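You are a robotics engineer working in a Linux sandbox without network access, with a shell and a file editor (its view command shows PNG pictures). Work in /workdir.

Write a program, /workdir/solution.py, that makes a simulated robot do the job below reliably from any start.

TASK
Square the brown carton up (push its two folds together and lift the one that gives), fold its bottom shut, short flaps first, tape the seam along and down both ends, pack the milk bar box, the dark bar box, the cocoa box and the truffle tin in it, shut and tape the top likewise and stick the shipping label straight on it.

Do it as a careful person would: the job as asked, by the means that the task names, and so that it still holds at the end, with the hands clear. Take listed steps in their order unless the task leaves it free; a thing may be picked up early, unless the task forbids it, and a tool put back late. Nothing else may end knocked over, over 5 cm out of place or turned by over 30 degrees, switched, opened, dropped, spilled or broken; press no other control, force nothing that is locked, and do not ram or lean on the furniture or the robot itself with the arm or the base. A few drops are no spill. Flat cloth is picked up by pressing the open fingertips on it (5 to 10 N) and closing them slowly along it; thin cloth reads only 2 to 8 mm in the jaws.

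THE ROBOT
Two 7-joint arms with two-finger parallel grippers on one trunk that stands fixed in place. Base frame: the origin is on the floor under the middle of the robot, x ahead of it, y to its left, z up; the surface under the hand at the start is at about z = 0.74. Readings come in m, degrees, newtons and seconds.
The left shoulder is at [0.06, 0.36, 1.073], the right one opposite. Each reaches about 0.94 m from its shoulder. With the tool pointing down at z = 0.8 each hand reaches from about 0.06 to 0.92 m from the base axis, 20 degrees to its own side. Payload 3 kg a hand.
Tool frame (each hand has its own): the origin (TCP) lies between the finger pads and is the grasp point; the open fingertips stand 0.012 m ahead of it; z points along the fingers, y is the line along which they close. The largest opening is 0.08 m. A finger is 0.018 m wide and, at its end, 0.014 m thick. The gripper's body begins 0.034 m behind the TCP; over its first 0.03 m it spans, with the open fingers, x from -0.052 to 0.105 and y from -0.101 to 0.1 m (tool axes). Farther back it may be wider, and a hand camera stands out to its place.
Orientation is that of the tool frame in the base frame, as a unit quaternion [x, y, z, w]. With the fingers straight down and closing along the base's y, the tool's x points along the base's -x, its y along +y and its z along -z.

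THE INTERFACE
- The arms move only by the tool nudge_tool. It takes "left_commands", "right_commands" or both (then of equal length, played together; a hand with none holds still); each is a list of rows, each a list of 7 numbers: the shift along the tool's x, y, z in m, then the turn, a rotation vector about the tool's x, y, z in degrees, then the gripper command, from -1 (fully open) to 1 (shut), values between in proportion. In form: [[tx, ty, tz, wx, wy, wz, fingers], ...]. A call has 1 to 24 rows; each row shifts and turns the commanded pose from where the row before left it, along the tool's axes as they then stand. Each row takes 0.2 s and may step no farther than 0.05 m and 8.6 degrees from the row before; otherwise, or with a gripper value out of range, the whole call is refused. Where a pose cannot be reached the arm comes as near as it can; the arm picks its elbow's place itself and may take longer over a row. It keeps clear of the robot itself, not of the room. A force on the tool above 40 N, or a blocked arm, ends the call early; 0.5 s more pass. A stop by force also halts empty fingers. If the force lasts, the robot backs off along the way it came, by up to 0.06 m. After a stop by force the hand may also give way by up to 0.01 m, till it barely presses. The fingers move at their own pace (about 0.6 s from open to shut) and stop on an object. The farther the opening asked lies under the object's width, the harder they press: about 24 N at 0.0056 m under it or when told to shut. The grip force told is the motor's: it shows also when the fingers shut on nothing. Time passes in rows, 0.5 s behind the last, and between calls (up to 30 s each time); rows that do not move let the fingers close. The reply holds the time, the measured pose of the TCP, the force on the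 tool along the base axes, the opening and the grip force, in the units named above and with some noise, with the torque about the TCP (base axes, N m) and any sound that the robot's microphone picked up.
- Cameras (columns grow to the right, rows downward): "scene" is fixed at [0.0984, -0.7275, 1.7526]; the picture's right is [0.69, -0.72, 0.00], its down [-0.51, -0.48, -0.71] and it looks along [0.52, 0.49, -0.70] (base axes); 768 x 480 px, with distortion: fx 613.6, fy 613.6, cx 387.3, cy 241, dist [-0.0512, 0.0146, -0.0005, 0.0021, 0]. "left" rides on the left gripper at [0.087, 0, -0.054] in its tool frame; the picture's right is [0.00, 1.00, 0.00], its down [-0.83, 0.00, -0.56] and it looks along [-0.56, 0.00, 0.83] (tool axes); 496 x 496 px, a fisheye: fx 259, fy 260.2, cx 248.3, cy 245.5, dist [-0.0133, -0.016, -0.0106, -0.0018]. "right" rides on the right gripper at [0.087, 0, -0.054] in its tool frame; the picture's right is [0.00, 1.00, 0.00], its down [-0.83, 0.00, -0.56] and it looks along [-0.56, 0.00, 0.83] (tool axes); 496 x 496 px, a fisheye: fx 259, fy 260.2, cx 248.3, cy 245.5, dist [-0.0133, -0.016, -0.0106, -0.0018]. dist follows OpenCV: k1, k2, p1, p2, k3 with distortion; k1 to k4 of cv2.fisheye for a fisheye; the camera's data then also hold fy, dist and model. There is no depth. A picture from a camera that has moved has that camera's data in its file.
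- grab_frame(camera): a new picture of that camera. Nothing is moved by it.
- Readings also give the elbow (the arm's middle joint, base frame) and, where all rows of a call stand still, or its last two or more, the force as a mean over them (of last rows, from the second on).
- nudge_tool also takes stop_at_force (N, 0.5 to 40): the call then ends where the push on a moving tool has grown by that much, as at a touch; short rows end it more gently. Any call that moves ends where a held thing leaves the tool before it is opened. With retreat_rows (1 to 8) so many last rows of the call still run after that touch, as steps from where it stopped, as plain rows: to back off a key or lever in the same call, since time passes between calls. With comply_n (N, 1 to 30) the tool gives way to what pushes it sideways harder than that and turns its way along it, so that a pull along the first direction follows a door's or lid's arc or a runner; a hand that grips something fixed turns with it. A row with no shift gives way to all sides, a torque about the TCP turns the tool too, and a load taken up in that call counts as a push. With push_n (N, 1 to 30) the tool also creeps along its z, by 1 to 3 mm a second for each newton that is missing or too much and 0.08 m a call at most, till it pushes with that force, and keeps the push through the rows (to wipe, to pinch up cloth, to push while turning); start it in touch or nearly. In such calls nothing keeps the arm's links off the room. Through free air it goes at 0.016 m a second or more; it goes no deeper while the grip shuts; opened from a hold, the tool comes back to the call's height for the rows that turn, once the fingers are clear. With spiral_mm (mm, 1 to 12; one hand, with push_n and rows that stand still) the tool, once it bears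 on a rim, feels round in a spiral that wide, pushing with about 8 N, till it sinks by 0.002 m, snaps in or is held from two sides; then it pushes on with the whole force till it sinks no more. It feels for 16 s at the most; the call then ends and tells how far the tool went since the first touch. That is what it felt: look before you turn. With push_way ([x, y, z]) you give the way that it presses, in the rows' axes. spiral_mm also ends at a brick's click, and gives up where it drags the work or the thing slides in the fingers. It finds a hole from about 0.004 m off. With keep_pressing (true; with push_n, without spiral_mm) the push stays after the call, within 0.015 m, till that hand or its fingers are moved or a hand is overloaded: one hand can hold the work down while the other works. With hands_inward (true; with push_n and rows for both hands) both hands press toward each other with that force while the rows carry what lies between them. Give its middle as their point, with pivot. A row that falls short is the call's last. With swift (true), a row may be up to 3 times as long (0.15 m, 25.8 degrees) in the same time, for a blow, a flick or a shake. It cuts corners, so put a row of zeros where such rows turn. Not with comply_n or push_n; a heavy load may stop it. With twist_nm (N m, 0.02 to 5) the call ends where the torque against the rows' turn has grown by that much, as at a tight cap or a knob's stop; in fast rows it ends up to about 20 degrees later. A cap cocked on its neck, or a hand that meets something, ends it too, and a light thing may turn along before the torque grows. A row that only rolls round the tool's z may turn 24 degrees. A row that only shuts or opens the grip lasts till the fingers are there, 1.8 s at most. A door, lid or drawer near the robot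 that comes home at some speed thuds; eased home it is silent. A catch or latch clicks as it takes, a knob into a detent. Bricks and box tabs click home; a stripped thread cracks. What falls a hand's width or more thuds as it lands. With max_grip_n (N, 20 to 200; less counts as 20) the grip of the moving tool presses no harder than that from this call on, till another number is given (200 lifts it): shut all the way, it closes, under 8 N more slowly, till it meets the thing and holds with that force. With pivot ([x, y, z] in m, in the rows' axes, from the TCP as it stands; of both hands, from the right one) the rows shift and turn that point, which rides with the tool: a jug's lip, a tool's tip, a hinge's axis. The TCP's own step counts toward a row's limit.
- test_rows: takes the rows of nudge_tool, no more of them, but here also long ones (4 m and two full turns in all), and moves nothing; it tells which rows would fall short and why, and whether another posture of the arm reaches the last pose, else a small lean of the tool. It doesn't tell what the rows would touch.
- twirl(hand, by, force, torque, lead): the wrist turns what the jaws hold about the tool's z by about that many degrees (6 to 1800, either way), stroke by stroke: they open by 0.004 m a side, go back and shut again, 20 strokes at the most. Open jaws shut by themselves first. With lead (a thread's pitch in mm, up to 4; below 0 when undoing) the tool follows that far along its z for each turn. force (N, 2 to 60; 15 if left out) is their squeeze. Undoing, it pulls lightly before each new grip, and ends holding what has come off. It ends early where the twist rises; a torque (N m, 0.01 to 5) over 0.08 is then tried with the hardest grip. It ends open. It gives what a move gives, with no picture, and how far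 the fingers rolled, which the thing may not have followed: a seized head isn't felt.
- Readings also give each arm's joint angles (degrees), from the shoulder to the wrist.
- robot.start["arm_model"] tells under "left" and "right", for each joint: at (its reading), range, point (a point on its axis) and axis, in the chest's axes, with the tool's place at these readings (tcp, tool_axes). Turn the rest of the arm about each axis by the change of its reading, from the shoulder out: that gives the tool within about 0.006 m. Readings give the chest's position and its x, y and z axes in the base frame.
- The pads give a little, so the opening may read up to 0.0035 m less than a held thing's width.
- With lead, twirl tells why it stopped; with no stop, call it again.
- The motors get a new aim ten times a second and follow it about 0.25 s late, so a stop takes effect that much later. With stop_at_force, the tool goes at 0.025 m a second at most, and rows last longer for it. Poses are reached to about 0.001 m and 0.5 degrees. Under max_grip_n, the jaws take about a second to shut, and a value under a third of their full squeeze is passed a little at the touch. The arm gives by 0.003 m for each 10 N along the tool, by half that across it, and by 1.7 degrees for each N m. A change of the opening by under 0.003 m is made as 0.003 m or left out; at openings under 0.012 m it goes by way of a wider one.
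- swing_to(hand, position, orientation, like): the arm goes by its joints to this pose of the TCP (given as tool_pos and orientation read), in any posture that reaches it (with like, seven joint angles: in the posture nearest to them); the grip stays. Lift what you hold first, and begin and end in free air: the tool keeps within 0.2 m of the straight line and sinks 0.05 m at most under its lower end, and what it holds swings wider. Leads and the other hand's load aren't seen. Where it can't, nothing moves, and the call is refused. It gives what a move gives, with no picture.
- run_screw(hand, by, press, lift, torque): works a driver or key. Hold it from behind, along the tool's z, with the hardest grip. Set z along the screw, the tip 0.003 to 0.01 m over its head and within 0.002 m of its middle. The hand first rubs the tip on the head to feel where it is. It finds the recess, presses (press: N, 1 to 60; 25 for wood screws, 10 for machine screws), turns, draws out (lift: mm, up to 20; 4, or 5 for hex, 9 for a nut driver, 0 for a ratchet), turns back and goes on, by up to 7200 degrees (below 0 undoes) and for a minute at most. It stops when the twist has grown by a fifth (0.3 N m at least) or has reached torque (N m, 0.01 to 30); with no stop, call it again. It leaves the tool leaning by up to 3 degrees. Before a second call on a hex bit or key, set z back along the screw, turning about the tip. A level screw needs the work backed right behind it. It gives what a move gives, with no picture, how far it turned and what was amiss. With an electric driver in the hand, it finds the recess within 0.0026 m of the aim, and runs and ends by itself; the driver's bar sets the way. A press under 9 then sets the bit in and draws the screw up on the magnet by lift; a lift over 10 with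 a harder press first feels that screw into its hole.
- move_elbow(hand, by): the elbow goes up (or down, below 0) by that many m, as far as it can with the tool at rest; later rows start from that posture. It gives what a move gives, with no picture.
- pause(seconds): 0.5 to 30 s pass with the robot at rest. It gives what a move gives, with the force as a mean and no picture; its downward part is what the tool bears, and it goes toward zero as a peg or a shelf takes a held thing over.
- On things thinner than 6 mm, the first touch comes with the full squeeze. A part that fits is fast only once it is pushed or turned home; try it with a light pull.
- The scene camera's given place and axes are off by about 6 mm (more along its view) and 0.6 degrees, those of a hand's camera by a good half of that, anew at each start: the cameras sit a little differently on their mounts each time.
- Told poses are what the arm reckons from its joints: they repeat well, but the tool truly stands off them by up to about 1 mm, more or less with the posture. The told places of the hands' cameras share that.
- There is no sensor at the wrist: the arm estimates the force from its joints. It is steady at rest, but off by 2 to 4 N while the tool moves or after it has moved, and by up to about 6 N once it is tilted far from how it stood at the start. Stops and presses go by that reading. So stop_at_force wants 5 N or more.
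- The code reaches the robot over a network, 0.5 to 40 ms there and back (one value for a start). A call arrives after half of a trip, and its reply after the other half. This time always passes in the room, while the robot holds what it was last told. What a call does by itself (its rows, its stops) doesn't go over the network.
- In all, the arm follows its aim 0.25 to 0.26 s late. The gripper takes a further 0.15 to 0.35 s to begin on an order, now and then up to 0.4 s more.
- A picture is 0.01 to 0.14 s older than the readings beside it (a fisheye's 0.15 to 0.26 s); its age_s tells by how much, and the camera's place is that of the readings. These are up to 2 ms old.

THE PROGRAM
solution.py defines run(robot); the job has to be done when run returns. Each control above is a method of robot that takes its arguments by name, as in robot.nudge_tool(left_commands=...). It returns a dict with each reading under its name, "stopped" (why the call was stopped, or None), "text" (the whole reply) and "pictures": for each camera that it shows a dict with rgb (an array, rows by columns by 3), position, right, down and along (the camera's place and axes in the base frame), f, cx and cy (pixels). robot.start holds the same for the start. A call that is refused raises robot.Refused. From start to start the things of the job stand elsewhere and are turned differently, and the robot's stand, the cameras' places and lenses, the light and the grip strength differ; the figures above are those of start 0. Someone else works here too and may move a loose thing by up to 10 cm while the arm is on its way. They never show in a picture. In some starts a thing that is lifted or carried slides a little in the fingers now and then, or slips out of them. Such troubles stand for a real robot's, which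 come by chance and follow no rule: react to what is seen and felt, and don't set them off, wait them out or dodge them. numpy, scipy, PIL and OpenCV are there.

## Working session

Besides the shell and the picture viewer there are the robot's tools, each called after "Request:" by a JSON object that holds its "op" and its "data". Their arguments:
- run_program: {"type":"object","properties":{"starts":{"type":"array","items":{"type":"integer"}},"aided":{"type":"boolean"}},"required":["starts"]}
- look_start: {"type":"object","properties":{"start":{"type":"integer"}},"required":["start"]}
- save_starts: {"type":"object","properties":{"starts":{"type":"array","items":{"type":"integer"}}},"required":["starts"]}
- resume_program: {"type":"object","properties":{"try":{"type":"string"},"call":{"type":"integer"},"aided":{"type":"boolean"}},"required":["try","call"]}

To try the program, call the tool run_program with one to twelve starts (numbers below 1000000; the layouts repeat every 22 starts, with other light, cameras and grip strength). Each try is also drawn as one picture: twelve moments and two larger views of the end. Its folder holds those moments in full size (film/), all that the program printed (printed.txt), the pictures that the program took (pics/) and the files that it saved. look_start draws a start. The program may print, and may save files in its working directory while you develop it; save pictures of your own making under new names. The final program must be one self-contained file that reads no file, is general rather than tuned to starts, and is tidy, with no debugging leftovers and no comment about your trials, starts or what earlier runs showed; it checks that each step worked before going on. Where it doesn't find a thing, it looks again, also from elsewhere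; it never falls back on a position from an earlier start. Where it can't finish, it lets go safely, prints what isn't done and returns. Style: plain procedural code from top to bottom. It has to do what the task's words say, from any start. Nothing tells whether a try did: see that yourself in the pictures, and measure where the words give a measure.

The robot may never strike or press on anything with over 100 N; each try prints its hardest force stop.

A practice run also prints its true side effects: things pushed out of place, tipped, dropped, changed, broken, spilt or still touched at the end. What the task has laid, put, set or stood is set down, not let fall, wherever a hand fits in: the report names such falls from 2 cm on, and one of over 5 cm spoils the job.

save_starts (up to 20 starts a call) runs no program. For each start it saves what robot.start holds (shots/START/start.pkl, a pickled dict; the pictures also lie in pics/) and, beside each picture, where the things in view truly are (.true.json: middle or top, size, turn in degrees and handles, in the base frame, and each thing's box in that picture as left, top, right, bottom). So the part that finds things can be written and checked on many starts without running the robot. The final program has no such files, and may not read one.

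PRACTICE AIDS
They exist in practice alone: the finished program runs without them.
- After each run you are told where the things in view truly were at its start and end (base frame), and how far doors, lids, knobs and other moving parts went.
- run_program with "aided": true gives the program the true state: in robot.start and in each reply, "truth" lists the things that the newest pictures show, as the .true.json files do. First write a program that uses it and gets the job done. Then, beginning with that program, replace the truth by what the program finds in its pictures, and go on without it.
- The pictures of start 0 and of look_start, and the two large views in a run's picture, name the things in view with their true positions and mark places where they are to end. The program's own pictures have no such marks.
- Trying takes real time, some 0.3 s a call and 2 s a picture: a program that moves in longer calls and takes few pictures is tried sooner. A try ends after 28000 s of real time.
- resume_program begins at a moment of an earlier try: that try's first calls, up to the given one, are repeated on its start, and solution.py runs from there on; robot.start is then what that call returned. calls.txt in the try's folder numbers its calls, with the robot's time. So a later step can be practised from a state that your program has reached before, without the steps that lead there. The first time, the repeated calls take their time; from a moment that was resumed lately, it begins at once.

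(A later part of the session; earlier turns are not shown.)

```bash
cd /workdir; cat src/vision.py
```

```text
# ---------------------------------------------------------------- pictures

# A colour's hue and its spread in degrees, its least saturation, and a mix of red, green and blue that shows its edges.
TINTS = {'board': (60, 28, 0.2, (1, 0, -1)), 'orange': (55, 22, 0.55, (1, 0, -1)), 'green': (116, 25, 0.45, (0, 1, -1)),
         'blue': (-95, 35, 0.25, (-0.5, -0.5, 1)), 'red': (0, 24, 0.45, (1, -0.5, -0.5))}


def grid(*ranges):
    return np.stack(np.meshgrid(*ranges, indexing='ij'), -1).reshape(-1, len(ranges))


def placed(frame, points):
    return points @ frame[1].T + frame[0]


def brick(low, high):
    return grid(*zip(low, high))


def drum(x, y, radius, low, high):
    return np.array([(x + radius * cos(a), y + radius * sin(a), z) for a in range(0, 360, 18) for z in (low, high)])


def eye(view):
    """The camera's true pose: the told one, corrected for how it sits on its mount."""
    return on(view['pose'], S['mounts'][view['hand']])


def project(view, points):
    p, R = eye(view)
    d = (points - p) @ R
    radius = np.hypot(d[..., 0], d[..., 1]) + 1e-9
    angle = np.minimum(np.arctan2(radius, d[..., 2]), 1.3)
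    scale = angle * np.polyval([*view['dist'][::-1], 1], angle ** 2) / radius
    return d[..., :2] * scale[..., None] * view['focus'] + view['centre']


def sample(image, pixels):
    return map_coordinates(image, [pixels[..., 1], pixels[..., 0]], order=1)


def rim(view, solid):
    """The corners, in order, that make up a convex solid's outline."""
    p = eye(view)[0]
    along = unit(solid.mean(0) - p)
    d = (solid - p) @ axes(along, np.cross(along, vec(0.3, 0.5, 0.81)))
    return cv2.convexHull((1000 * d[:, :2] / np.maximum(d[:, 2:], 0.005)).astype(np.float32), returnPoints=False)[:, 0]


def paint(view, solids):
    image = np.zeros(view['rgb'].shape[:2], np.uint8)
    for solid in solids:
        loop = solid[rim(view, solid)]
        loop = loop[:, None] + (np.roll(loop, -1, 0) - loop)[:, None] * np.linspace(0, 0.8, 5)[:, None]
        cv2.fillPoly(image, [np.round(project(view, loop.reshape(-1, 3)) * 16).astype(np.int32)], 1, shift=4)
    return image.astype(np.float32)


def make_view(hand, shot, tool, opening):
    """A picture with its colours set against the table's grey and the hand's own parts masked."""
    rgb = shot['rgb'].astype(np.float32)
    view = {'hand': hand, 'rgb': rgb, 'focus': vec(shot['f'], shot['fy']), 'centre': vec(shot['cx'], shot['cy']), 'dist': shot['dist'],
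            'pose': (vec(*shot['position']), np.column_stack([shot['right'], shot['down'], shot['along']])), 'tool': tool, 'tints': {}}
    own = [brick((-0.02, -0.101, -0.06), (0.02, 0.101, -0.033))]
    for side in (1, -1):
        inner = side * (opening / 2 - 0.001)
        own += [np.vstack([brick((-0.01, inner, -0.008), (0.01, inner + side * 0.016, 0.013)),
                           brick((-0.011, inner + side * 0.008, -0.034), (0.011, inner + side * 0.028, -0.02))])]
    rows, columns = np.indices(rgb.shape[:2])
    lit = np.hypot(columns - shot['cx'], rows - shot['cy']) < 1.03 * shot['f']
    hidden = cv2.dilate(paint(view, [placed(tool, solid) for solid in own]), np.ones((5, 5)))
    view['free'] = (lit & (hidden == 0) & (np.cumsum(hidden, 0) < 60)).astype(np.float32)
    pixels = project(view, grid(span(0.6, 0.95, 0.01), span(-0.8, 0.25, 0.01), [TABLE]))
    table = np.column_stack([sample(rgb[..., i], pixels) for i in range(3)])[sample(view['free'], pixels) > 0.9] + 1
    chroma = -np.diff(np.log(table))
    if hand not in S['greys']:
        cast = np.zeros(2)
        for limit in (0.3, 0.12, 0.06):
            off = np.linalg.norm(chroma - cast, axis=1)
            plain = off <= max(limit, np.quantile(off, 0.1))
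            cast = np.median(chroma[plain], 0)
        S['greys'][hand] = cast, np.median(table[plain, 1])
    cast, level = S['greys'][hand]
    level = np.median(np.r_[table[np.linalg.norm(chroma - cast, axis=1) < 0.06, 1], np.full(100, level)])
    view['rgb'] = rgb / (level * np.exp(vec(cast[0], 0, -cast[1]))).astype(np.float32)
    return view


def picture(hand):
    call('pause', seconds=0.5)
    shot = call('grab_frame', camera=hand)['pictures'][hand]
    keep_shot(hand, shot)  # DEV
    return make_view(hand, shot, S['at'][hand], float(reading(hand, 'finger_gap')))


def tinted(view, tint):
    """Where a view has this colour, and a signal whose steepest fall marks the colour's edge."""
    if tint not in view['tints']:
        rgb = cv2.GaussianBlur(view['rgb'], (0, 0), 0.8)
        if tint == 'white':
            signal = cv2.morphologyEx(rgb.min(2), cv2.MORPH_CLOSE, np.ones((7, 7)))
            mask = signal > 1.3
        else:
            hue, spread, least, mix = TINTS[tint]
            a, b = np.moveaxis(-np.diff(np.log(rgb + 0.05)), 2, 0)
            mask = (np.hypot(a, b) > least) & (a * cos(hue) + b * sin(hue) > np.hypot(a, b) * cos(spread))
            signal = rgb @ np.float32(mix)
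        view['tints'][tint] = mask * view['free'], signal
    return view['tints'][tint]


# ---------------------------------------------------------------- fitting shapes to pictures

def match_edges(view, tint, solids, reach):
    """Points on the solids' common outline, each with its normal and the colour's edge that lies on it, if any."""
    ends, shares, first = [], [], 0
    corners = np.vstack(solids)
    pixels = project(view, corners)
    zoom = max(1, 0.35 / np.linalg.norm(corners.mean(0) - view['pose'][0]))
    for solid in solids:
        loop = first + rim(view, solid)
        for i, j in zip(loop, np.roll(loop, -1)):
            count = int(np.linalg.norm(pixels[i] - pixels[j]) / (4 * zoom) + 0.6)
            ends += [(i, j)] * count
            shares += [(k + 0.5) / count for k in range(count)]
        first += len(solid)
    mix = np.zeros((len(ends), len(corners)))
    ends, shares = np.array(ends, int).reshape(-1, 2), np.array(shares)
    mix[np.arange(len(ends))[:, None], ends] = np.column_stack([1 - shares, shares])
    at = project(view, mix @ corners)
    along = unit(project(view, mix @ corners + 0.01 * (corners[ends[:, 1]] - corners[ends[:, 0]])) - at + 1e-9)
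    normal = zoom * np.column_stack([along[:, 1], -along[:, 0]])
    shown = (sample(paint(view, solids), at + 2.5 * normal) < 0.3) & (
        sample(view['free'], at[:, None] + vec(-3, 3)[:, None] * normal[:, None]).min(1) > 0.9)
    mix, at, normal = mix[shown], at[shown], normal[shown]
    steps = np.arange(-reach - 4, reach + 4.1, 0.5)
    mask, signal = (sample(image, at[:, None] + steps[:, None] * normal[:, None]) for image in tinted(view, tint))
    fall = np.maximum(signal[:, :-4] - signal[:, 4:], 0)
    merit = fall[:, 6:-6] * (mask[:, 4:-12] + mask[:, 7:-9] > 0.8) * (mask[:, 16:] < 0.5) / (1 + (steps[8:-8] / reach) ** 2)
    window = merit.argmax(1)[:, None] + 6 + np.arange(-3, 4)
    weights = np.take_along_axis(fall, window, 1) ** 2 + 1e-9
    offset = (weights * steps[window + 2]).sum(1) / weights.sum(1)
    found = merit.max(1, initial=0) > 0.025
    return mix[found], normal[found] / zoom ** 2, (at + offset[:, None] * normal)[found], len(at)


def edge_misses(views, solids, matches):
    """How many pixels the outline lies off its edges, but for what a blurred lens adds all round."""
    corners = np.vstack(solids)
    misses = np.concatenate([((project(view, mix @ corners) - target) * normal).sum(1)
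                             for view, (mix, normal, target, _) in zip(views, matches)])
    return misses - 0.7 * np.clip(misses, -2, 2).sum() / max(len(misses), 1)


def fit(views, tint, shape, start, slack, reaches=(10, 5, 3)):
    """Adjust a shape's parameters until its outline lies on the colour's edges; also returns the share that does."""
    x = start
    for reach in reaches:
        matches = [match_edges(view, tint, shape(x), reach) for view in views]
        x = least_squares(lambda x: np.r_[edge_misses(views, shape(x), matches), (x - start) / slack], x, x_scale=slack,
                          f_scale=reach / 4, loss='soft_l1' if reach > 3 else 'cauchy', xtol=1e-5, ftol=1e-4).x
    return x, (np.abs(edge_misses(views, shape(x), matches)) < 1.5).sum() / max(12, sum(match[3] for match in matches))


def share(views, tint, points):
    """The share of the points, in their last axis, that show the colour."""
    seen = coloured = 0
    for view in views:
        pixels = project(view, points)
        seen = seen + sample(view['free'], pixels).sum(-1)
        coloured = coloured + sample(tinted(view, tint)[0], pixels).sum(-1)
    return coloured / np.maximum(seen, 0.3 * points.shape[-2])


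def filled(views, tint, solid):
    """How much of a solid shows the colour, in the view that has most of it."""
    return max(sample(tinted(view, tint)[0], project(view, 0.7 * solid + 0.3 * solid.mean(0))).mean() for view in views)


def search(views, tint, solids, places):
    """Of the places (x, y, yaw), those where the solids best fill, and do not exceed, a patch of the colour."""
    def scores(points, places):
        turn = np.exp(1j * np.radians(places[:, 2:])) * (points[:, 0] + 1j * points[:, 1])
        world = np.stack([turn.real + places[:, :1], turn.imag + places[:, 1:2], np.broadcast_to(points[:, 2], turn.shape)], -1)
        return share(views, tint, world)

    dice, corners = np.random.default_rng(0), np.vstack(solids)
    inner = np.array([dice.dirichlet(np.full(len(solid), 1.5 / len(solid))) @ solid for solid in solids * 60][:60])
    ways = np.array([vec(cos(a), sin(a), 0) for a in range(0, 3600, 137)])
    loop = corners[cv2.convexHull(np.float32(1000 * corners[:, :2]), returnPoints=False)[:, 0]]
    loop = np.vstack([loop + (np.roll(loop, 1, 0) - loop) * k for k in (0, 0.25, 0.5, 0.75)])
    outward = unit((loop - corners.mean(0)) * vec(1, 1, 0))
    outer = (loop + 0.022 * outward)[(ways @ outward.T).argmax(1)]
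    for count in (8, 60):
        places = places[np.argsort(0.6 * scores(outer[:count], places) - scores(inner[:count], places))[:1500]]
    ranked, best = places, []
    while len(ranked) and len(best) < 4:
        best.append(ranked[0])
        ranked = ranked[(np.abs(ranked - ranked[0]) > (0.025, 0.025, 25)).any(1)]
    return best


def locate(views, tint, shape, guess, places, rest=(), slack=()):
    """Fit a shape at its guessed place, else wherever its colour shows among the places.

    Its parameters are its place and then the rest, each of which may be off by about its slack.
    Returns them, or None if it is not seen, and the share of its outline that is."""
    slack = np.r_[0.02, 0.02, 12, slack]
    best = (None, 0) if guess is None else fit(views, tint, shape, np.r_[guess, rest], slack)
    if best[1] < 0.75:
        for place in search(views, tint, shape(np.r_[0, 0, 0, rest]), places):
            best = max(best, fit(views, tint, shape, np.r_[place, rest], slack, (10, 8, 5, 3)), key=lambda result: result[1])
            if best[1] > 0.75:
                break
    S['support'] = best[1]  # DEV
    return best if best[1] > 0.45 else (None, 0)


# ---------------------------------------------------------------- what the things look like

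SIDES = (-X, X, Y, -Y)


def flap_solid(side, a, angle, end=1):
    """A flap of the carton, opened to the angle a, on the wall at that side and on its upper (1) or lower (-1) end."""
    cross = vec(cos(a), sin(a), 0)
    if side[0]:
        out = side[0] * vec(sin(a), -cos(a), 0)
        root, half = side * 0.11 + 0.0018 * out + end * 0.047 * Z, 0.0735 * cross
    else:
        out = side
        root, half = side[1] * 0.075 * cross + 0.0018 * out + end * 0.051 * Z, 0.109 * X
    along, normal = end * cos(angle) * Z - sin(angle) * out, cos(angle) * out + end * sin(angle) * Z
    return root + brick((-1, 0, -0.0018), (1, 0.075, 0.0018)) @ np.array([half, along, normal])


def carton_solids(frame, a, upper, lower):
    """The walls as one solid, and the flaps at both ends."""
    cross, out = vec(cos(a), sin(a), 0), vec(sin(a), -cos(a), 0)
    walls = [u * 0.11 * X + v * 0.075 * cross + w * Z + 0.0036 * skin
             for u, v, w in grid((1, -1), (1, -1), (0.0515, -0.0515)) for skin in (v * Y, u * out)]
    flaps = [flap_solid(side, a, angle, end) for end, angles in ((1, upper), (-1, lower)) for side, angle in zip(SIDES, angles)]
    return [placed(frame, solid) for solid in [np.array(walls)] + flaps]


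def lying_shape(x):
    return carton_solids(lying_frame(x[:3], x[3]), x[3], np.zeros(4), np.zeros(4))


def good_shape(name):
    half = S['halves'][name]
    solid = drum(0, 0, half[0], 0.008, half[2] - 0.001) if 'tin' in name else brick(-half, half)
    return lambda x: [placed(good_frame(name, x), solid + half[2] * Z)]


def gun_handle():
    return np.vstack([brick((-0.153, -0.024, -0.014), (-0.025, -0.008, 0.014)), brick((-0.15, -0.027, -0.014), (-0.028, -0.005, 0.014)),
                      brick((-0.15, -0.024, -0.017), (-0.028, -0.008, 0.017))])


def gun_shape(lie):
    """Its red parts: the handle, and as much of the roll's hub as shows when it lies this way."""
    handle, hub = gun_handle(), drum(0.038, 0.01, 0.0345, 0.024 * cos(lie), 0.026 * cos(lie))
    short = np.minimum(handle, (-0.036, 1, 1))
    solids = {0: (handle, hub), 180: (short, np.maximum(hub[hub[:, 1] > 0.02], (-1, 0.022, -1)))}.get(lie, [handle])
    return lambda x: [placed(gun_frame(x, lie), solid) for solid in solids]


def label_shape(height):
    return lambda x: [placed(upright(x, height), brick((-0.057, -0.038, 0), (0.057, 0.038, 0.0002)))]


def box_shape(floored):
    return lambda x: carton_solids(upright(x, TABLE + centre_height(floored)), x[3], x[4:], np.full(4, 90 * floored))


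# ---------------------------------------------------------------- finding the things

def find_pads(views):
    """The middles of the two black finger pads, which stay dark whatever lies behind them in the views."""
    brightest = cv2.GaussianBlur(np.max([view['rgb'].mean(2) for view in views], 0), (0, 0), 1)
    _, _, sizes, middles = cv2.connectedComponentsWithStats((brightest < 0.75).astype(np.uint8))
    middles = middles[(sizes[:, 4] > 1000) & (sizes[:, 4] < 2100)]
    pads = placed(views[0]['tool'], np.array([(0, 0.0442, 0.003), (0, -0.0442, 0.003)]))
    return [(pad, middle) for pad in pads for middle in middles if np.linalg.norm(project(views[0], pad) - middle) < 30]


def calibrate(views, things):
    """Find how a camera sits on its mount, from its finger pads and from things (tint, shape, place) seen in its views."""
    def misses(x):
        S['mounts'][views[0]['hand']] = x[:3], Rotation.from_rotvec(x[3:6]).as_matrix()
        errors = [0.5 * (x - start) / slack] + [0.5 * (project(views[0], pad) - middle) for pad, middle in pads] * 50
        for (_, shape, _), place, matched in zip(things, x[6:].reshape(-1, 3), matches):
            errors.append(edge_misses(views, shape(place), matched))
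        return np.concatenate(errors)

    pads, things = find_pads(views), [thing for thing in things if thing[2] is not None]
    x = start = np.concatenate([np.zeros(6)] + [place for _, _, place in things])
    slack = np.r_[0.0025, 0.0025, 0.003, 0.006, 0.006, 0.006, np.tile((0.02, 0.02, 12), len(things))]
    for reach in (5, 3):
        matches = [[match_edges(view, tint, shape(place), reach) for view in views]
                   for (tint, shape, _), place in zip(things, x[6:].reshape(-1, 3))]
        x = least_squares(misses, x, x_scale=slack, loss='soft_l1', f_scale=0.7, ftol=1e-4).x
        misses(x)
    log('mount', views[0]['hand'], (x[:6] * [1e3, 1e3, 1e3, 57.3, 57.3, 57.3]).round(1), len(pads), len(things))  # DEV


def find_edges(views):
    """The table's near edge (x) and its left one (y): where other greys than its own begin."""
    def edge(steps, points):
        other = seen = 0
        for view in views:
            pixels = project(view, points)
            rgb, free = np.stack([sample(view['rgb'][..., i], pixels) for i in range(3)]), sample(view['free'], pixels)
            other = other + (free * (np.abs(rgb.mean(0) - 1.05) > 0.35) * (np.ptp(rgb, axis=0) < 0.25)).sum(1)
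            seen = seen + free.sum(1)
        return steps[np.cumprod(other < 0.65 * seen)[1:].sum()]

    xs, ys = span(0.66, 0.45, 0.004), span(0.15, 0.55, 0.004)
    return (edge(xs, grid(xs, span(-0.1, 0.25, 0.01), [TABLE]).reshape(len(xs), -1, 3)),
            edge(ys, grid(span(0.6, 0.98, 0.01), ys, [TABLE]).reshape(-1, len(ys), 3).swapaxes(0, 1)))


def places_in(xs, ys, yaws):
    return grid(span(*xs, 0.015), span(*ys, 0.015), yaws)


def find_lying(views, place, a):
    """The place of the carton that lies on a wall, and the angle to which it is opened."""
    x = locate(views, 'board', lying_shape, place, places_in((0.55, 0.92), (-0.42, 0.1), span(-60, 68, 8)), a, 6)[0]
    return None if x is None else (x[:3], x[3])


def likely_flaps(views, shape, x):
    """The flaps' angles that best explain the carton's colour in the views."""
    x, angles = x.copy(), span(-90, 90, 8)
    for i in range(4, 8):
        scores = -4 * np.abs(angles - x[i])
        trials = [shape(np.r_[x[:i], angle, x[i + 1:]]) for angle in angles]
        for view in views:
            gain = (2 * tinted(view, 'board')[0] - view['free']) * (1 - paint(view, trials[0][:i - 3] + trials[0][i - 2:]))
            scores = scores + [(gain * paint(view, [solids[i - 3]])).sum() for solids in trials]
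        if abs(angles[scores.argmax()] - x[i]) > 10:
            x[i] = angles[scores.argmax()]
    return x[4:]


def find_box(views, box):
    """The standing carton's place, skew and flaps, from what they are expected to be."""
    shape, slack = box_shape(box['floored']), vec(3, 6, 6, 6, 6)
    places = places_in((0.52, 0.88), (-0.4, 0.02), box['place'][2] + span(-60, 60, 10))
    x = np.r_[box['place'], box['a'], box['flaps']]
    for _ in range(2):
        found = locate(views, 'board', shape, x[:3], places, x[3:], slack)[0]
        x = x if found is None else found
        flaps = likely_flaps(views, shape, x)
        if (flaps == x[4:]).all():
            break
        x[4:] = flaps
    return None if found is None else dict(box, place=x[:3], a=x[3], flaps=x[4:])


def good_places(name):
    return places_in((0.52, 1.0), (-0.25, 0.48), [0] if 'tin' in name else range(0, 180, 15))


def find_good(views, name, guess=None):
    place, prop = (None, ()) if guess is None else (guess[:3], guess[3:])
    return locate(views, GOOD_TINTS[name], good_shape(name), place, good_places(name), prop, (0.002, 2, 2)[:len(prop)])[0]


def find_fallen(views, name):
    """The place of a good that may have come down on any face, or be propped on something; notes how it lies."""
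    def trial(order, up):
        S['halves'][name] = half_size(name)[list(order)]
        prop = () if up is None else (up, 0, 0)
        place, support = locate(views, GOOD_TINTS[name], good_shape(name), None, good_places(name), prop, (0.01, 12, 12)[:len(prop)])
        log('fallen', order, up, place, 'q%.2f' % support)  # DEV
        return support - (0.05 + 0.002 * np.abs(place[4:]).max() if prop and support else 0), place, S['halves'][name]

    orders = [(0, 1, 2)] if 'tin' in name else [(0, 1, 2), (0, 2, 1), (1, 2, 0)]
    _, place, S['halves'][name] = max((trial(order, up) for order in orders for up in (None, 0.01, 0.036)), key=lambda result: result[0])
    return place


def find_gun(views, guess=None):
    """The gun's place and how it lies."""
    def handle(x):
        return [placed(upright(x, TABLE + 0.025), gun_handle() + vec(0.089, 0.016, 0))]

    def guesses():
        yield from [guess] if guess else []
        for middle in search(views, 'red', handle(np.zeros(3)), places_in((0.52, 1.04), (-0.95, 0.05), range(0, 180, 10))):
            middle = fit(views, 'red', handle, middle, slack)[0]
            for lie, turn in grid(list(GUN_LIES), (0, 180)):
                yaw = (middle[2] + turn + 180) % 360 - 180
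                yield vec(*middle[:2], yaw) + gun_frame((0, 0, yaw), lie)[1] @ vec(0.092, 0.016, 0) * (1, 1, 0), lie

    slack, best = vec(0.02, 0.02, 12), (0.62, None)
    for place, lie in guesses():
        place, support = fit(views, 'red', gun_shape(lie), place, slack, (10, 8, 5, 3))
        fills = [filled(views, 'red', solid) for solid in gun_shape(lie)(place)]
        if abs(lie) == 90:
            fills.append(filled(views, 'orange', placed(gun_frame(place, lie), drum(0.038, 0.01, 0.06, -0.02, 0.02))))
            support *= 0.8
        support *= min(0.8, *fills) / 0.8
        best = max(best, (support, (place, lie)), key=lambda result: result[0])
        S['support'] = best[0]  # DEV
        if support > 0.8:
            break
    return best[1]


def find_label(views, guess=None):
    return locate(views, 'white', label_shape(TABLE + 0.075), guess, places_in((0.74, 1.0), (-0.15, 0.35), range(-60, 61, 10)))[0]


def find_stuck_label(views, guess):
    places = places_in(guess[0] + vec(-0.09, 0.09), guess[1] + vec(-0.09, 0.09), range(-90, 90, 10))
    return locate(views, 'white', label_shape(TABLE + 0.105), guess, places)[0]


def share_inside(view, name):
    """The share of the carton's inside that shows a good's colour."""
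    points = grid(span(-0.1, 0.1, 0.005), span(-0.065, 0.065, 0.005), [0.0])
    return share([view], GOOD_TINTS[name], placed(box_frame(), points))


def bare_stretches(view):
    """The stretches of the seam and the near wall whose colour is no deeper than that of the board beside them."""
    def depth(across):
        pixels = project(view, placed(box_frame(), spots[:, None] + across[:, None] * Y))
        red, blue = (sample(view['rgb'][..., i], pixels).mean(1) + 0.05 for i in (0, 2))
        return np.log(red / blue)

    spots = np.array([(SEAM * (5.5 - i) / 12, 0, 0.0528) for i in range(12)] + [(-0.114, 0, 0.042 - 0.018 * i) for i in range(3)])
    return set(3 + np.flatnonzero(depth(span(-0.014, 0.014, 0.004)) - depth(span(0.036, 0.06, 0.004)) < 0.28))
```

```bash
cd /workdir; sed -n 1,420p src/job.py
```

```text
# ---------------------------------------------------------------- the carton
# Its frame lies amid the walls: x along the long walls away from the robot, y to the left, z toward
# the flaps that are worked on. A flap's angle is 0 when it goes on straight from its wall, 90 when shut.

FLAT_SPOT = vec(0.65, -0.21)
LYING_PLACE = vec(0.68, -0.22, 30)
STANDING_PLACE = vec(0.67, -0.215, -45)
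SHUT_PLACE = vec(0.685, -0.2, -18)
TURNED_PLACE = vec(0.65, -0.19, -5)
PACK_PLACE = vec(0.64, -0.163, -35)
CLEAR_HEIGHT = 0.1


def centre_height(floored):
    return 0.0522 if floored else 0.126


def box_frame(place=None, raised=0.0):
    box = S['box']
    return upright(box['place'] if place is None else place, TABLE + centre_height(box['floored']) + raised)


def lying_frame(place, a):
    R = rot(Z, place[2]) @ np.column_stack([-Y, Z, -X])
    return vec(place[0], place[1], TABLE) + R @ vec(0.075 * cos(a), 0.0036 + 0.075 * sin(a), 0), R


def hinge(side):
    """The middle of the hinge of the flap on the wall whose outward normal is side."""
    return side * 0.112 + Z * 0.047 if side[0] else side * 0.0767 + Z * 0.051


def rise(*hands):
    """Take the hands up above the carton, and nearer to the trunk where the arm would be stretched."""
    tops = {hand: at_height(S['aim'][hand], max(TABLE + S['ceiling'] + 0.03, S['aim'][hand][0][2])) for hand in hands}
    for hand in hands:
        for _ in range(6):
            if solve(hand, tops[hand], reading(hand, 'joint angles'), 0) is None:
                tops[hand] = shifted(tops[hand], -0.015 * X)
    go(**{hand: [top] for hand, top in tops.items()})


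def stand_by(hand):
    """Take a hand out of the other's way."""
    rise(hand)
    travel(hand, (vec(0.5, 0.4 if hand == 'left' else -0.5, 1.08), axes(-Z, Y)))


def holds(hand, gap):
    return abs(reading(hand, 'finger_gap') - gap) < 0.004


def release(hand):
    set_jaws(**{hand: min(0.08, reading(hand, 'finger_gap') + 0.016)})
    del S['loads'][hand]
    go_one(hand, backed(S['aim'][hand], 0.01), shifted(backed(S['aim'][hand], 0.01), 0.09 * Z))


def set_down(hand, pose):
    """Lower what a hand holds onto the table at this pose and let go of it."""
    go_one(hand, shifted(pose, 0.03 * Z), step=0.03)
    go_one(hand, shifted(pose, -0.001 * Z), touch=8)
    release(hand)


def above(pose):
    return at_height(pose, max(TABLE + S['ceiling'] + 0.06, pose[0][2]))


def watch(what, target, find):
    """Both hands withdraw and look at the target from their own sides; if find sees nothing, from elsewhere."""
    rise(*HANDS)
    S['jaws'].update(left=0.08, right=0.08)
    apart = [max(0, 0.2 - side * (S['aim'][hand][0][1] - target[1])) * side * Y for hand, side in zip(HANDS, (1, -1))]
    go_both([shifted(S['aim'][hand], by) for hand, by in zip(HANDS, apart)])
    for bearing, tilt in ((45, 42), (70, 40), (40, 52)):
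        for hand, side in zip(HANDS, (1, -1)):
            travel(hand, camera_pose(target, -side * bearing, tilt, 0.45))
        found = find([picture(hand) for hand in HANDS])
        if found is not None:
            return found
    raise Trouble('%s is not to be seen' % what)


def peer(hand, what, looks, find):
    """One hand takes one look (x, y, bearing, tilt) at the table after another, until find sees the thing."""
    rise(hand)
    for x, y, bearing, tilt in looks:
        travel(hand, camera_pose(vec(x, y, TABLE), bearing, tilt, 0.4))
        found = find([picture(hand)])
        if found is not None:
            return found
    raise Trouble('%s is not to be seen' % what)


def near(seen, place, distance, degrees):
    return seen is not None and np.linalg.norm(seen[:2] - place[:2]) < distance and abs(seen[2] - place[2]) < degrees


def look_at_carton(**expected):
    """Find the carton anew: on its side, as long as it has not been seen standing, else on its end."""
    def find(views):
        lying = S['lying'] and find_lying(views, *S['lying'])
        box = S['box'] if lying else find_box(views, S['box'])
        return box and (lying, box)

    S['box'].update(expected)
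    middle = vec(0.69, -0.25) if S['lying'] else S['box']['place'][:2]
    S['lying'], S['box'] = watch('the carton', vec(*middle, TABLE + min(S['ceiling'] / 2, 0.126 - 0.06 * S['box']['floored'])), find)


def approach(pair, opening):
    """Both hands go above their poses."""
    top = TABLE + S['ceiling'] + 0.04
    S['jaws'].update(left=opening, right=opening)
    for hand, pose in reversed(list(zip(HANDS, pair))):
        travel(hand, at_height(pose, max(top, pose[0][2])))


# ---------------------------------------------------------------- squaring the carton up

def slide_flat(start, goal):
    """Drag the flat carton under the right hand's fingertips; it turns only as long as it slides, so to and fro."""
    def press(place, height):
        return on(upright(place), (vec(0, -0.075, 0.012 + height), axes(-Z, -X)))

    stand_by('left')
    travel('right', press(start, 0.12))
    go_one('right', press(start, 0.03))
    if not go_one('right', press(start, 0.004), touch=6):
        height = S['at']['right'][0][2] - TABLE - 0.012 - 0.003
        shares = span(0, 1, 4 / max(abs(goal[2] - start[2]), 1))[1:-1]
        way = [start + (goal - start) * k + 0.012 * (-1) ** i * X for i, k in enumerate(shares)]
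        go_one('right', *[press(place, height) for place in [start, *way, goal]], step=0.01, turn=2)
        log('drag', dev('right'), '%.4f' % height)  # DEV
        S['lying'] = goal, S['lying'][1]


def fold_poses(place, a, rock=0.0, apart=0.0, below=0.012, raised=0.0):
    """Fingers against the two folds of the lying carton, opened to the angle a and rocked on its corner."""
    board = 0.0036
    corner = vec(-0.11, board * max(cos(rock), cos(a - rock) if rock > 17 else 0))
    left = corner + 0.22 * vec(cos(rock), sin(rock))
    right = corner + 0.15 * vec(-cos(a - rock), sin(a - rock))
    out = board * max(sin(a - rock), sin(rock)) + apart + 0.009
    frame = upright(place, TABLE + raised)
    return [on(frame, (vec(0, left[0] + out, left[1] - board + 0.013), axes(-Z, X))),
            on(frame, (vec(0, right[0] - out, max(0.001, right[1] - below) + 0.012), axes(-Z, -X)))]


def open_flat(flat):
    """Push the two folds together, lift the one that gives and open the carton past square."""
    def opening(a):
        squeeze, below = np.interp(a, [8, 20, 40, 60], [0.0165, 0.009, 0.006, 0.002]), np.interp(a, [26, 45], [0.007, 0.012])
        left, right = fold_poses(flat, a, max(0, a - 47), -squeeze, below)
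        return shifted(left, -0.0007 * Z), right

    def easing(a):
        place = flat + (LYING_PLACE - flat) * min((96 - a) / 24, 1)
        return fold_poses(place, a, max(0, a - 49), np.interp(a, [45, 56], [0.015, -0.002]), raised=np.interp(a, [66, 72], [0.001, 0.003]))

    def low(apart):
        left, right = fold_poses(flat, 0, apart=apart)
        return shifted(left, -0.0007 * Z), shifted(right, 0.001 * Z)

    approach(fold_poses(flat, 0, apart=0.012, raised=0.1), 0.08)
    go_both(fold_poses(flat, 0, apart=0.012, raised=0.035))
    seen = find_lying([picture(hand) for hand in HANDS], *S['lying'])
    expect(seen and near(seen[0], flat, 0.01, 3), 'the flat carton is not where it was')
    go_both(fold_poses(flat, 0, apart=0.012, raised=0.01), step=0.01)
    S['ceiling'] = 0.27
    try:
        go_both(low(0.012), low(0), step=0.003)
        go_both(opening(2), step=0.002)
        go_both(*[opening(a) for a in np.r_[span(2, 26, 1.1), span(29, 96, 3)]])
        go_both(*[easing(a) for a in np.r_[span(96, 72, 1.5), span(70, 45, 2)]])
    except Trouble:
        go_both([shifted(S['aim'][hand], side * 0.05 * Y) for hand, side in zip(HANDS, (1, -1))], step=0.01)
        raise
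    S['ceiling'], S['lying'] = 0.14, (LYING_PLACE, 41)


def flap_pinch(side, a, along, lean=0, bend=0):
    """Jaws on the rim of the left (side 1) or right (-1) long flap, bent outward by bend."""
    B = rot(X, -side * bend)
    root = vec(side * 0.075 * cos(a) + along, side * 0.075 * sin(a), 0.051)
    return root + B @ vec(0, side * 0.0018, 0.063), B @ rot(Y, lean) @ axes(-Z, Y)


def check_pinch(*hands):
    for hand in hands:
        expect(0.0012 < reading(hand, 'finger_gap') < 0.007, 'the %s jaws do not hold the flap' % hand)


def stand_up(place, a):
    """Take the lying carton by its upper bottom flap and stand it on its top flaps."""
    start, end = lying_frame(place, a), upright(STANDING_PLACE, TABLE + 0.126)
    pinch = flap_pinch(1, a, -0.075 * cos(a))
    entry = on(start, (pinch[0], rot(X, -12) @ pinch[1]))
    stand_by('left')
    S['jaws']['right'] = 0.05
    travel('right', shifted(backed(entry, 0.07), 0.2 * Z), like=(-37, 27, 18, 151, 129, 82, -93))
    go_one('right', backed(entry, 0.06), entry, step=0.02)
    set_jaws(right=0)
    check_pinch('right')
    S['ceiling'] = 0.26
    way = []
    for k in span(0, 1, 0.067)[1:]:
        R = rot(Z, (STANDING_PLACE[2] + 90 - place[2]) * k) @ rot(start[1][:, 0], -90 * k) @ start[1]
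        height = 0.127 * sin(90 * k) + (0.075 * sin(a) + 0.004) * cos(90 * k) + 0.012
        way.append(on(at_height((start[0] + (end[0] - start[0]) * k, R), TABLE + height), pinch))
    go_one('right', *way)
    check_pinch('right')
    go_one('right', on(end, pinch), step=0.003)
    set_jaws(right=0.03)
    S['box']['a'] = a + 9


def erect():
    """Bring the flat carton to where both hands reach its folds, open it and stand it up."""
    for _ in range(12):
        if not S['lying']:
            return
        place, a = S['lying']
        S['ceiling'] = max(0.08, 0.04 + 0.15 * sin(a))
        goal = vec(*FLAT_SPOT, np.clip(place[2], 5, 12))
        if a > 25:
            stand_up(place, a)
        elif near(place, goal, 0.012, 8):
            open_flat(place)
        else:
            slide_flat(place, goal)
        look_at_carton()
    raise Trouble('the carton does not come to stand')


def long_pinches(frame, a, bends=(0, 0)):
    return [on(frame, flap_pinch(side, a, -side * 0.075, -side * 22, bend)) for side, bend in zip((1, -1), bends)]


def pinch_long_flaps():
    pair = long_pinches(box_frame(), S['box']['a'], -S['box']['flaps'][2:])
    approach([backed(pose, 0.05) for pose in pair], 0.04)
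    go_both([backed(pose, 0.05) for pose in pair])
    go_both(pair, step=0.02)
    set_jaws(left=0, right=0)
    check_pinch(*HANDS)


def slide_by_flaps(place, a, bends=(0, 0), raised=0.0):
    start = S['box']['place']
    go_both(*[long_pinches(box_frame(start + (place - start) * k, raised), a, bends) for k in span(0, 1, 0.1)],
            long_pinches(box_frame(place), a, bends))
    S['box']['place'] = place


def splay_long_flaps(bends):
    """Bend the pinched flaps outward, so that they stay out of the way, and let go of them."""
    frame, a = box_frame(), S['box']['a']
    start, rest = -S['box']['flaps'][2:], 0.556 * (bends - 10)
    go_both(*[long_pinches(frame, a, start + (bends - start) * k) for k in span(0, 1, 0.08)])
    go_both(*[long_pinches(frame, a, bends + (rest - bends) * k) for k in span(0, 1, 0.2)])
    S['box']['flaps'][2:] = -rest
    release_flaps()


def release_flaps():
    set_jaws(left=0.04, right=0.04)
    go_both([backed(S['aim'][hand], 0.05) for hand in HANDS])


def set_square():
    """Fold the walls past square, so that they spring back to it, and bring the carton to where it is shut."""
    pinch_long_flaps()
    frame = box_frame(raised=0.004)
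    go_both(*[long_pinches(frame, a) for a in span(S['box']['a'], 135, 3)])
    call('pause', seconds=5)
    go_both(*[long_pinches(frame, a) for a in span(135, 89, 4)])
    S['box']['a'] = 89
    slide_by_flaps(SHUT_PLACE, 89, raised=0.004)
    check_pinch(*HANDS)
    splay_long_flaps(vec(62, 62))
    look_at_carton()
    expect(abs(S['box']['a'] - 90) < 7, 'the carton is not square')


# ---------------------------------------------------------------- folding the flaps

def flap_push(side, angle, lean, radius, out=0.0, face=1):
    """Fingers, leaning outward, against a flap's outer (1) or inner (-1) face, or its rim where that comes first."""
    along, normal = cos(angle) * Z - sin(angle) * side, face * (cos(angle) * side + sin(angle) * Z)
    z, x = -cos(lean) * Z - sin(lean) * side, cos(lean) * side - sin(lean) * Z
    if face * (angle + lean) < 0:
        tip = hinge(side) + 0.075 * along + 0.0018 * normal + face * 0.009 * x + (0.075 - radius) * z
    else:
        tip = hinge(side) + radius * along + normal * (0.0018 + 0.009 * abs(x @ normal))
    return on(box_frame(), (tip - 0.012 * z + face * out * side, axes(z, np.cross(z, x))))


def fold_short_flaps():
    """Both hands crease the short flaps well past shut, so that they stay low."""
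    def pair(angle, out=0.0):
        radius = np.interp(angle, [30, 130], [0.06, 0.044])
        return [flap_push(-X, angle, np.interp(angle, [-20, 20], [10, 22]), radius, out), flap_push(X, angle, 0, radius, out)]

    start = min(S['box']['flaps'][:2].min(), -5)
    approach(pair(start, 0.012), 0.05)
    go_both(pair(start, 0.012), step=0.02)
    go_both(*[pair(angle) for angle in span(start, 135, 5)])
    go_both(*[pair(angle) for angle in span(135, 55, 10)])
    look_at_carton(flaps=np.r_[65, 65, S['box']['flaps'][2:]])
    expect(S['box']['flaps'][:2].min() > 18, 'a short flap stands up')


def fold_long_flaps():
    """The right hand holds the short flaps down while the left folds its long flap; then the right folds its own."""
    def push(side, angle, out=0.0):
        pose = flap_push(side, angle, np.interp(angle, [-10, 70], [10, 30]), np.interp(angle, [45, 120], [0.058, 0.03]), out)
        return shifted(pose, -0.025 * box_frame()[1][:, 0])

    def hold(height):
        return on(box_frame(), (vec(0, -0.05, height + 0.012), axes(-Z, -X)))

    left, right = np.minimum(S['box']['flaps'][2:], -10)
    approach([push(Y, left, 0.015), hold(0.14)], 0.06)
    S['jaws']['right'] = 0.08
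    go_both([push(Y, left, 0.015), hold(0.09)], step=0.02)
    go_one('right', hold(0.044), step=0.01)
    go_one('left', *[push(Y, angle) for angle in span(left, 90, 5)], shifted(push(Y, 90), -0.002 * Z))
    above = at_height(push(-Y, right, 0.025), hold(0.14)[0][2])
    go_one('right', hold(0.14), above, push(-Y, right, 0.025), step=0.03)
    go_one('right', *[push(-Y, angle) for angle in span(right, 90, 5)])
    call('pause', seconds=2)
    go_both(*[(push(Y, angle), push(-Y, angle)) for angle in span(90, 30, 10)], (push(Y, 30, 0.04), push(-Y, 30, 0.04)))
    look_at_carton(flaps=vec(85, 85, 48, 48))
    expect(S['box']['flaps'][2:].min() > 33, 'a long flap stands up')
    S['bare'] = set(range(18))


# ---------------------------------------------------------------- taping
# The gun's frame: x toward its nose, y toward the roll's side, z along the roller's axle.

GUN_GRASP = vec(-0.037, -0.016, 0.002), axes(vec(sin(16), 0, -cos(16)), Y)
GUN_POSTURE = (-10, 32, 9, 93, 85, 61, 46)
# How it may lie, by its roll from lying on its side plate: the height of its middle and the rise of its nose.
GUN_LIES = {0: (0.029, 0), 180: (0.027, 4), -90: (0.049, 20), 90: (0.045, 7)}
RIGHTING_PLACE = vec(0.7, -0.63, 0)
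CORNER = 0.012 * math.pi / 2
SEAM = 0.2272
END_STRETCHES = np.array([(0.006, 0.015), (0.026, 0.036), (0.044, 0.049)])


def gun_frame(place, lie=0):
    height, rise = GUN_LIES[lie]
    return on(upright(place, TABLE + height), (np.zeros(3), rot(Y, -rise) @ rot(X, lie)))


def gun_parking():
    """Where the gun is out of the way of the work: its own place, if that is far enough to the right."""
    home = S['gun_home']
    return home if home[1] < -0.575 else vec(home[0], -0.63, 0)


def gun_grasp(place):
    return on(gun_frame(place), GUN_GRASP)


def look_at_gun():
    looks = [(0.75, -0.6, 0, 22), (0.8, -0.42, 0, 22), (0.87, -0.3, 180, 0), (0.83, -0.62, 180, 0), (0.62, -0.5, 0, 10),
             (0.72, -0.8, 0, 35), (0.87, -0.45, 180, 0)]
    if S['gun']:
        looks.insert(0, (*np.clip(S['gun'][0][:2], (0.62, -0.68), (0.8, -0.25)), 0, 22))
    S['gun'] = peer('right', 'the tape gun', looks, lambda views: find_gun(views, S['gun']))


def is_free(pose, opening=0.05):
    """Can the right hand get down to this pose, clear of the carton and of the gun's nose?"""
    solids = [(on(gun_frame(*S['gun']), (vec(0.13, -0.04, 0), np.eye(3))), vec(0.024, 0.024, 0.028))]
    if not S['lying']:
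        solids.append((upright(S['box']['place']), vec(0.12, 0.085, centre_height(S['box']['floored']) + 0.06)))
    return (clearance(placed(pose, hand_points(opening)), solids + solids_near(None, S['goods'], None)) > 0.005
            and all(posture('right', backed(pose, by), 0.4) is not None for by in (0, 0.12)))


def grip_gun(grasp):
    """Shut the right jaws on the gun's handle by this grasp; False if it is not where it was, or is not caught."""
    place, lie = S['gun']
    pose = on(gun_frame(place, lie), grasp)
    S['jaws']['right'] = 0.05
    travel('right', at_height(backed(pose, 0.12), max(S['aim']['right'][0][2], TABLE + 0.15)))
    go_one('right', backed(pose, 0.12), backed(pose, 0.05))
    seen, support = fit([picture('right')], 'red', gun_shape(lie), place, vec(0.02, 0.02, 12))
    log('gun hover', ((seen - place) * [1e3, 1e3, 1]).round(1), 'q%.2f' % support)  # DEV
    if support > 0.6 and near(seen, place, 0.008, 4):
        S['gun'], pose = (seen, lie), on(gun_frame(seen, lie), grasp)
        if go_one('right', backed(pose, 0.04), pose, touch=10):
            set_jaws(right=0)
            log('gun grip', dev('right'))  # DEV
            if holds('right', 0.0215):
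                S['loads']['right'] = pose
                return True
            set_jaws(right=0.05)
    go_one('right', backed(S['aim']['right'], 0.06))
    return False


def poke(*spots):
    """Bring the shut right fingertips over the first spot, as upright as they can be; returns their poses on all spots."""
    for pitch, yaw in grid((0, 20, 40, 52, 62), (180, 90, 0, 140, 220)):
        R = rot(Z, yaw) @ rot(Y, pitch) @ axes(-Z, Y)
        poses = [(spot + 0.009 * sin(pitch) * Z - 0.012 * R[:, 2], R) for spot in spots]
        if is_free(poses[0], 0.004):
            log('poke', spots[0], pitch, yaw)  # DEV
            S['jaws']['right'] = 0.004
            travel('right', above(backed(poses[0], 0.06)))
            go_one('right', shifted(poses[0], 0.015 * Z), step=0.03)
            return poses
    raise Trouble('the tape gun lies where it cannot be taken')
```

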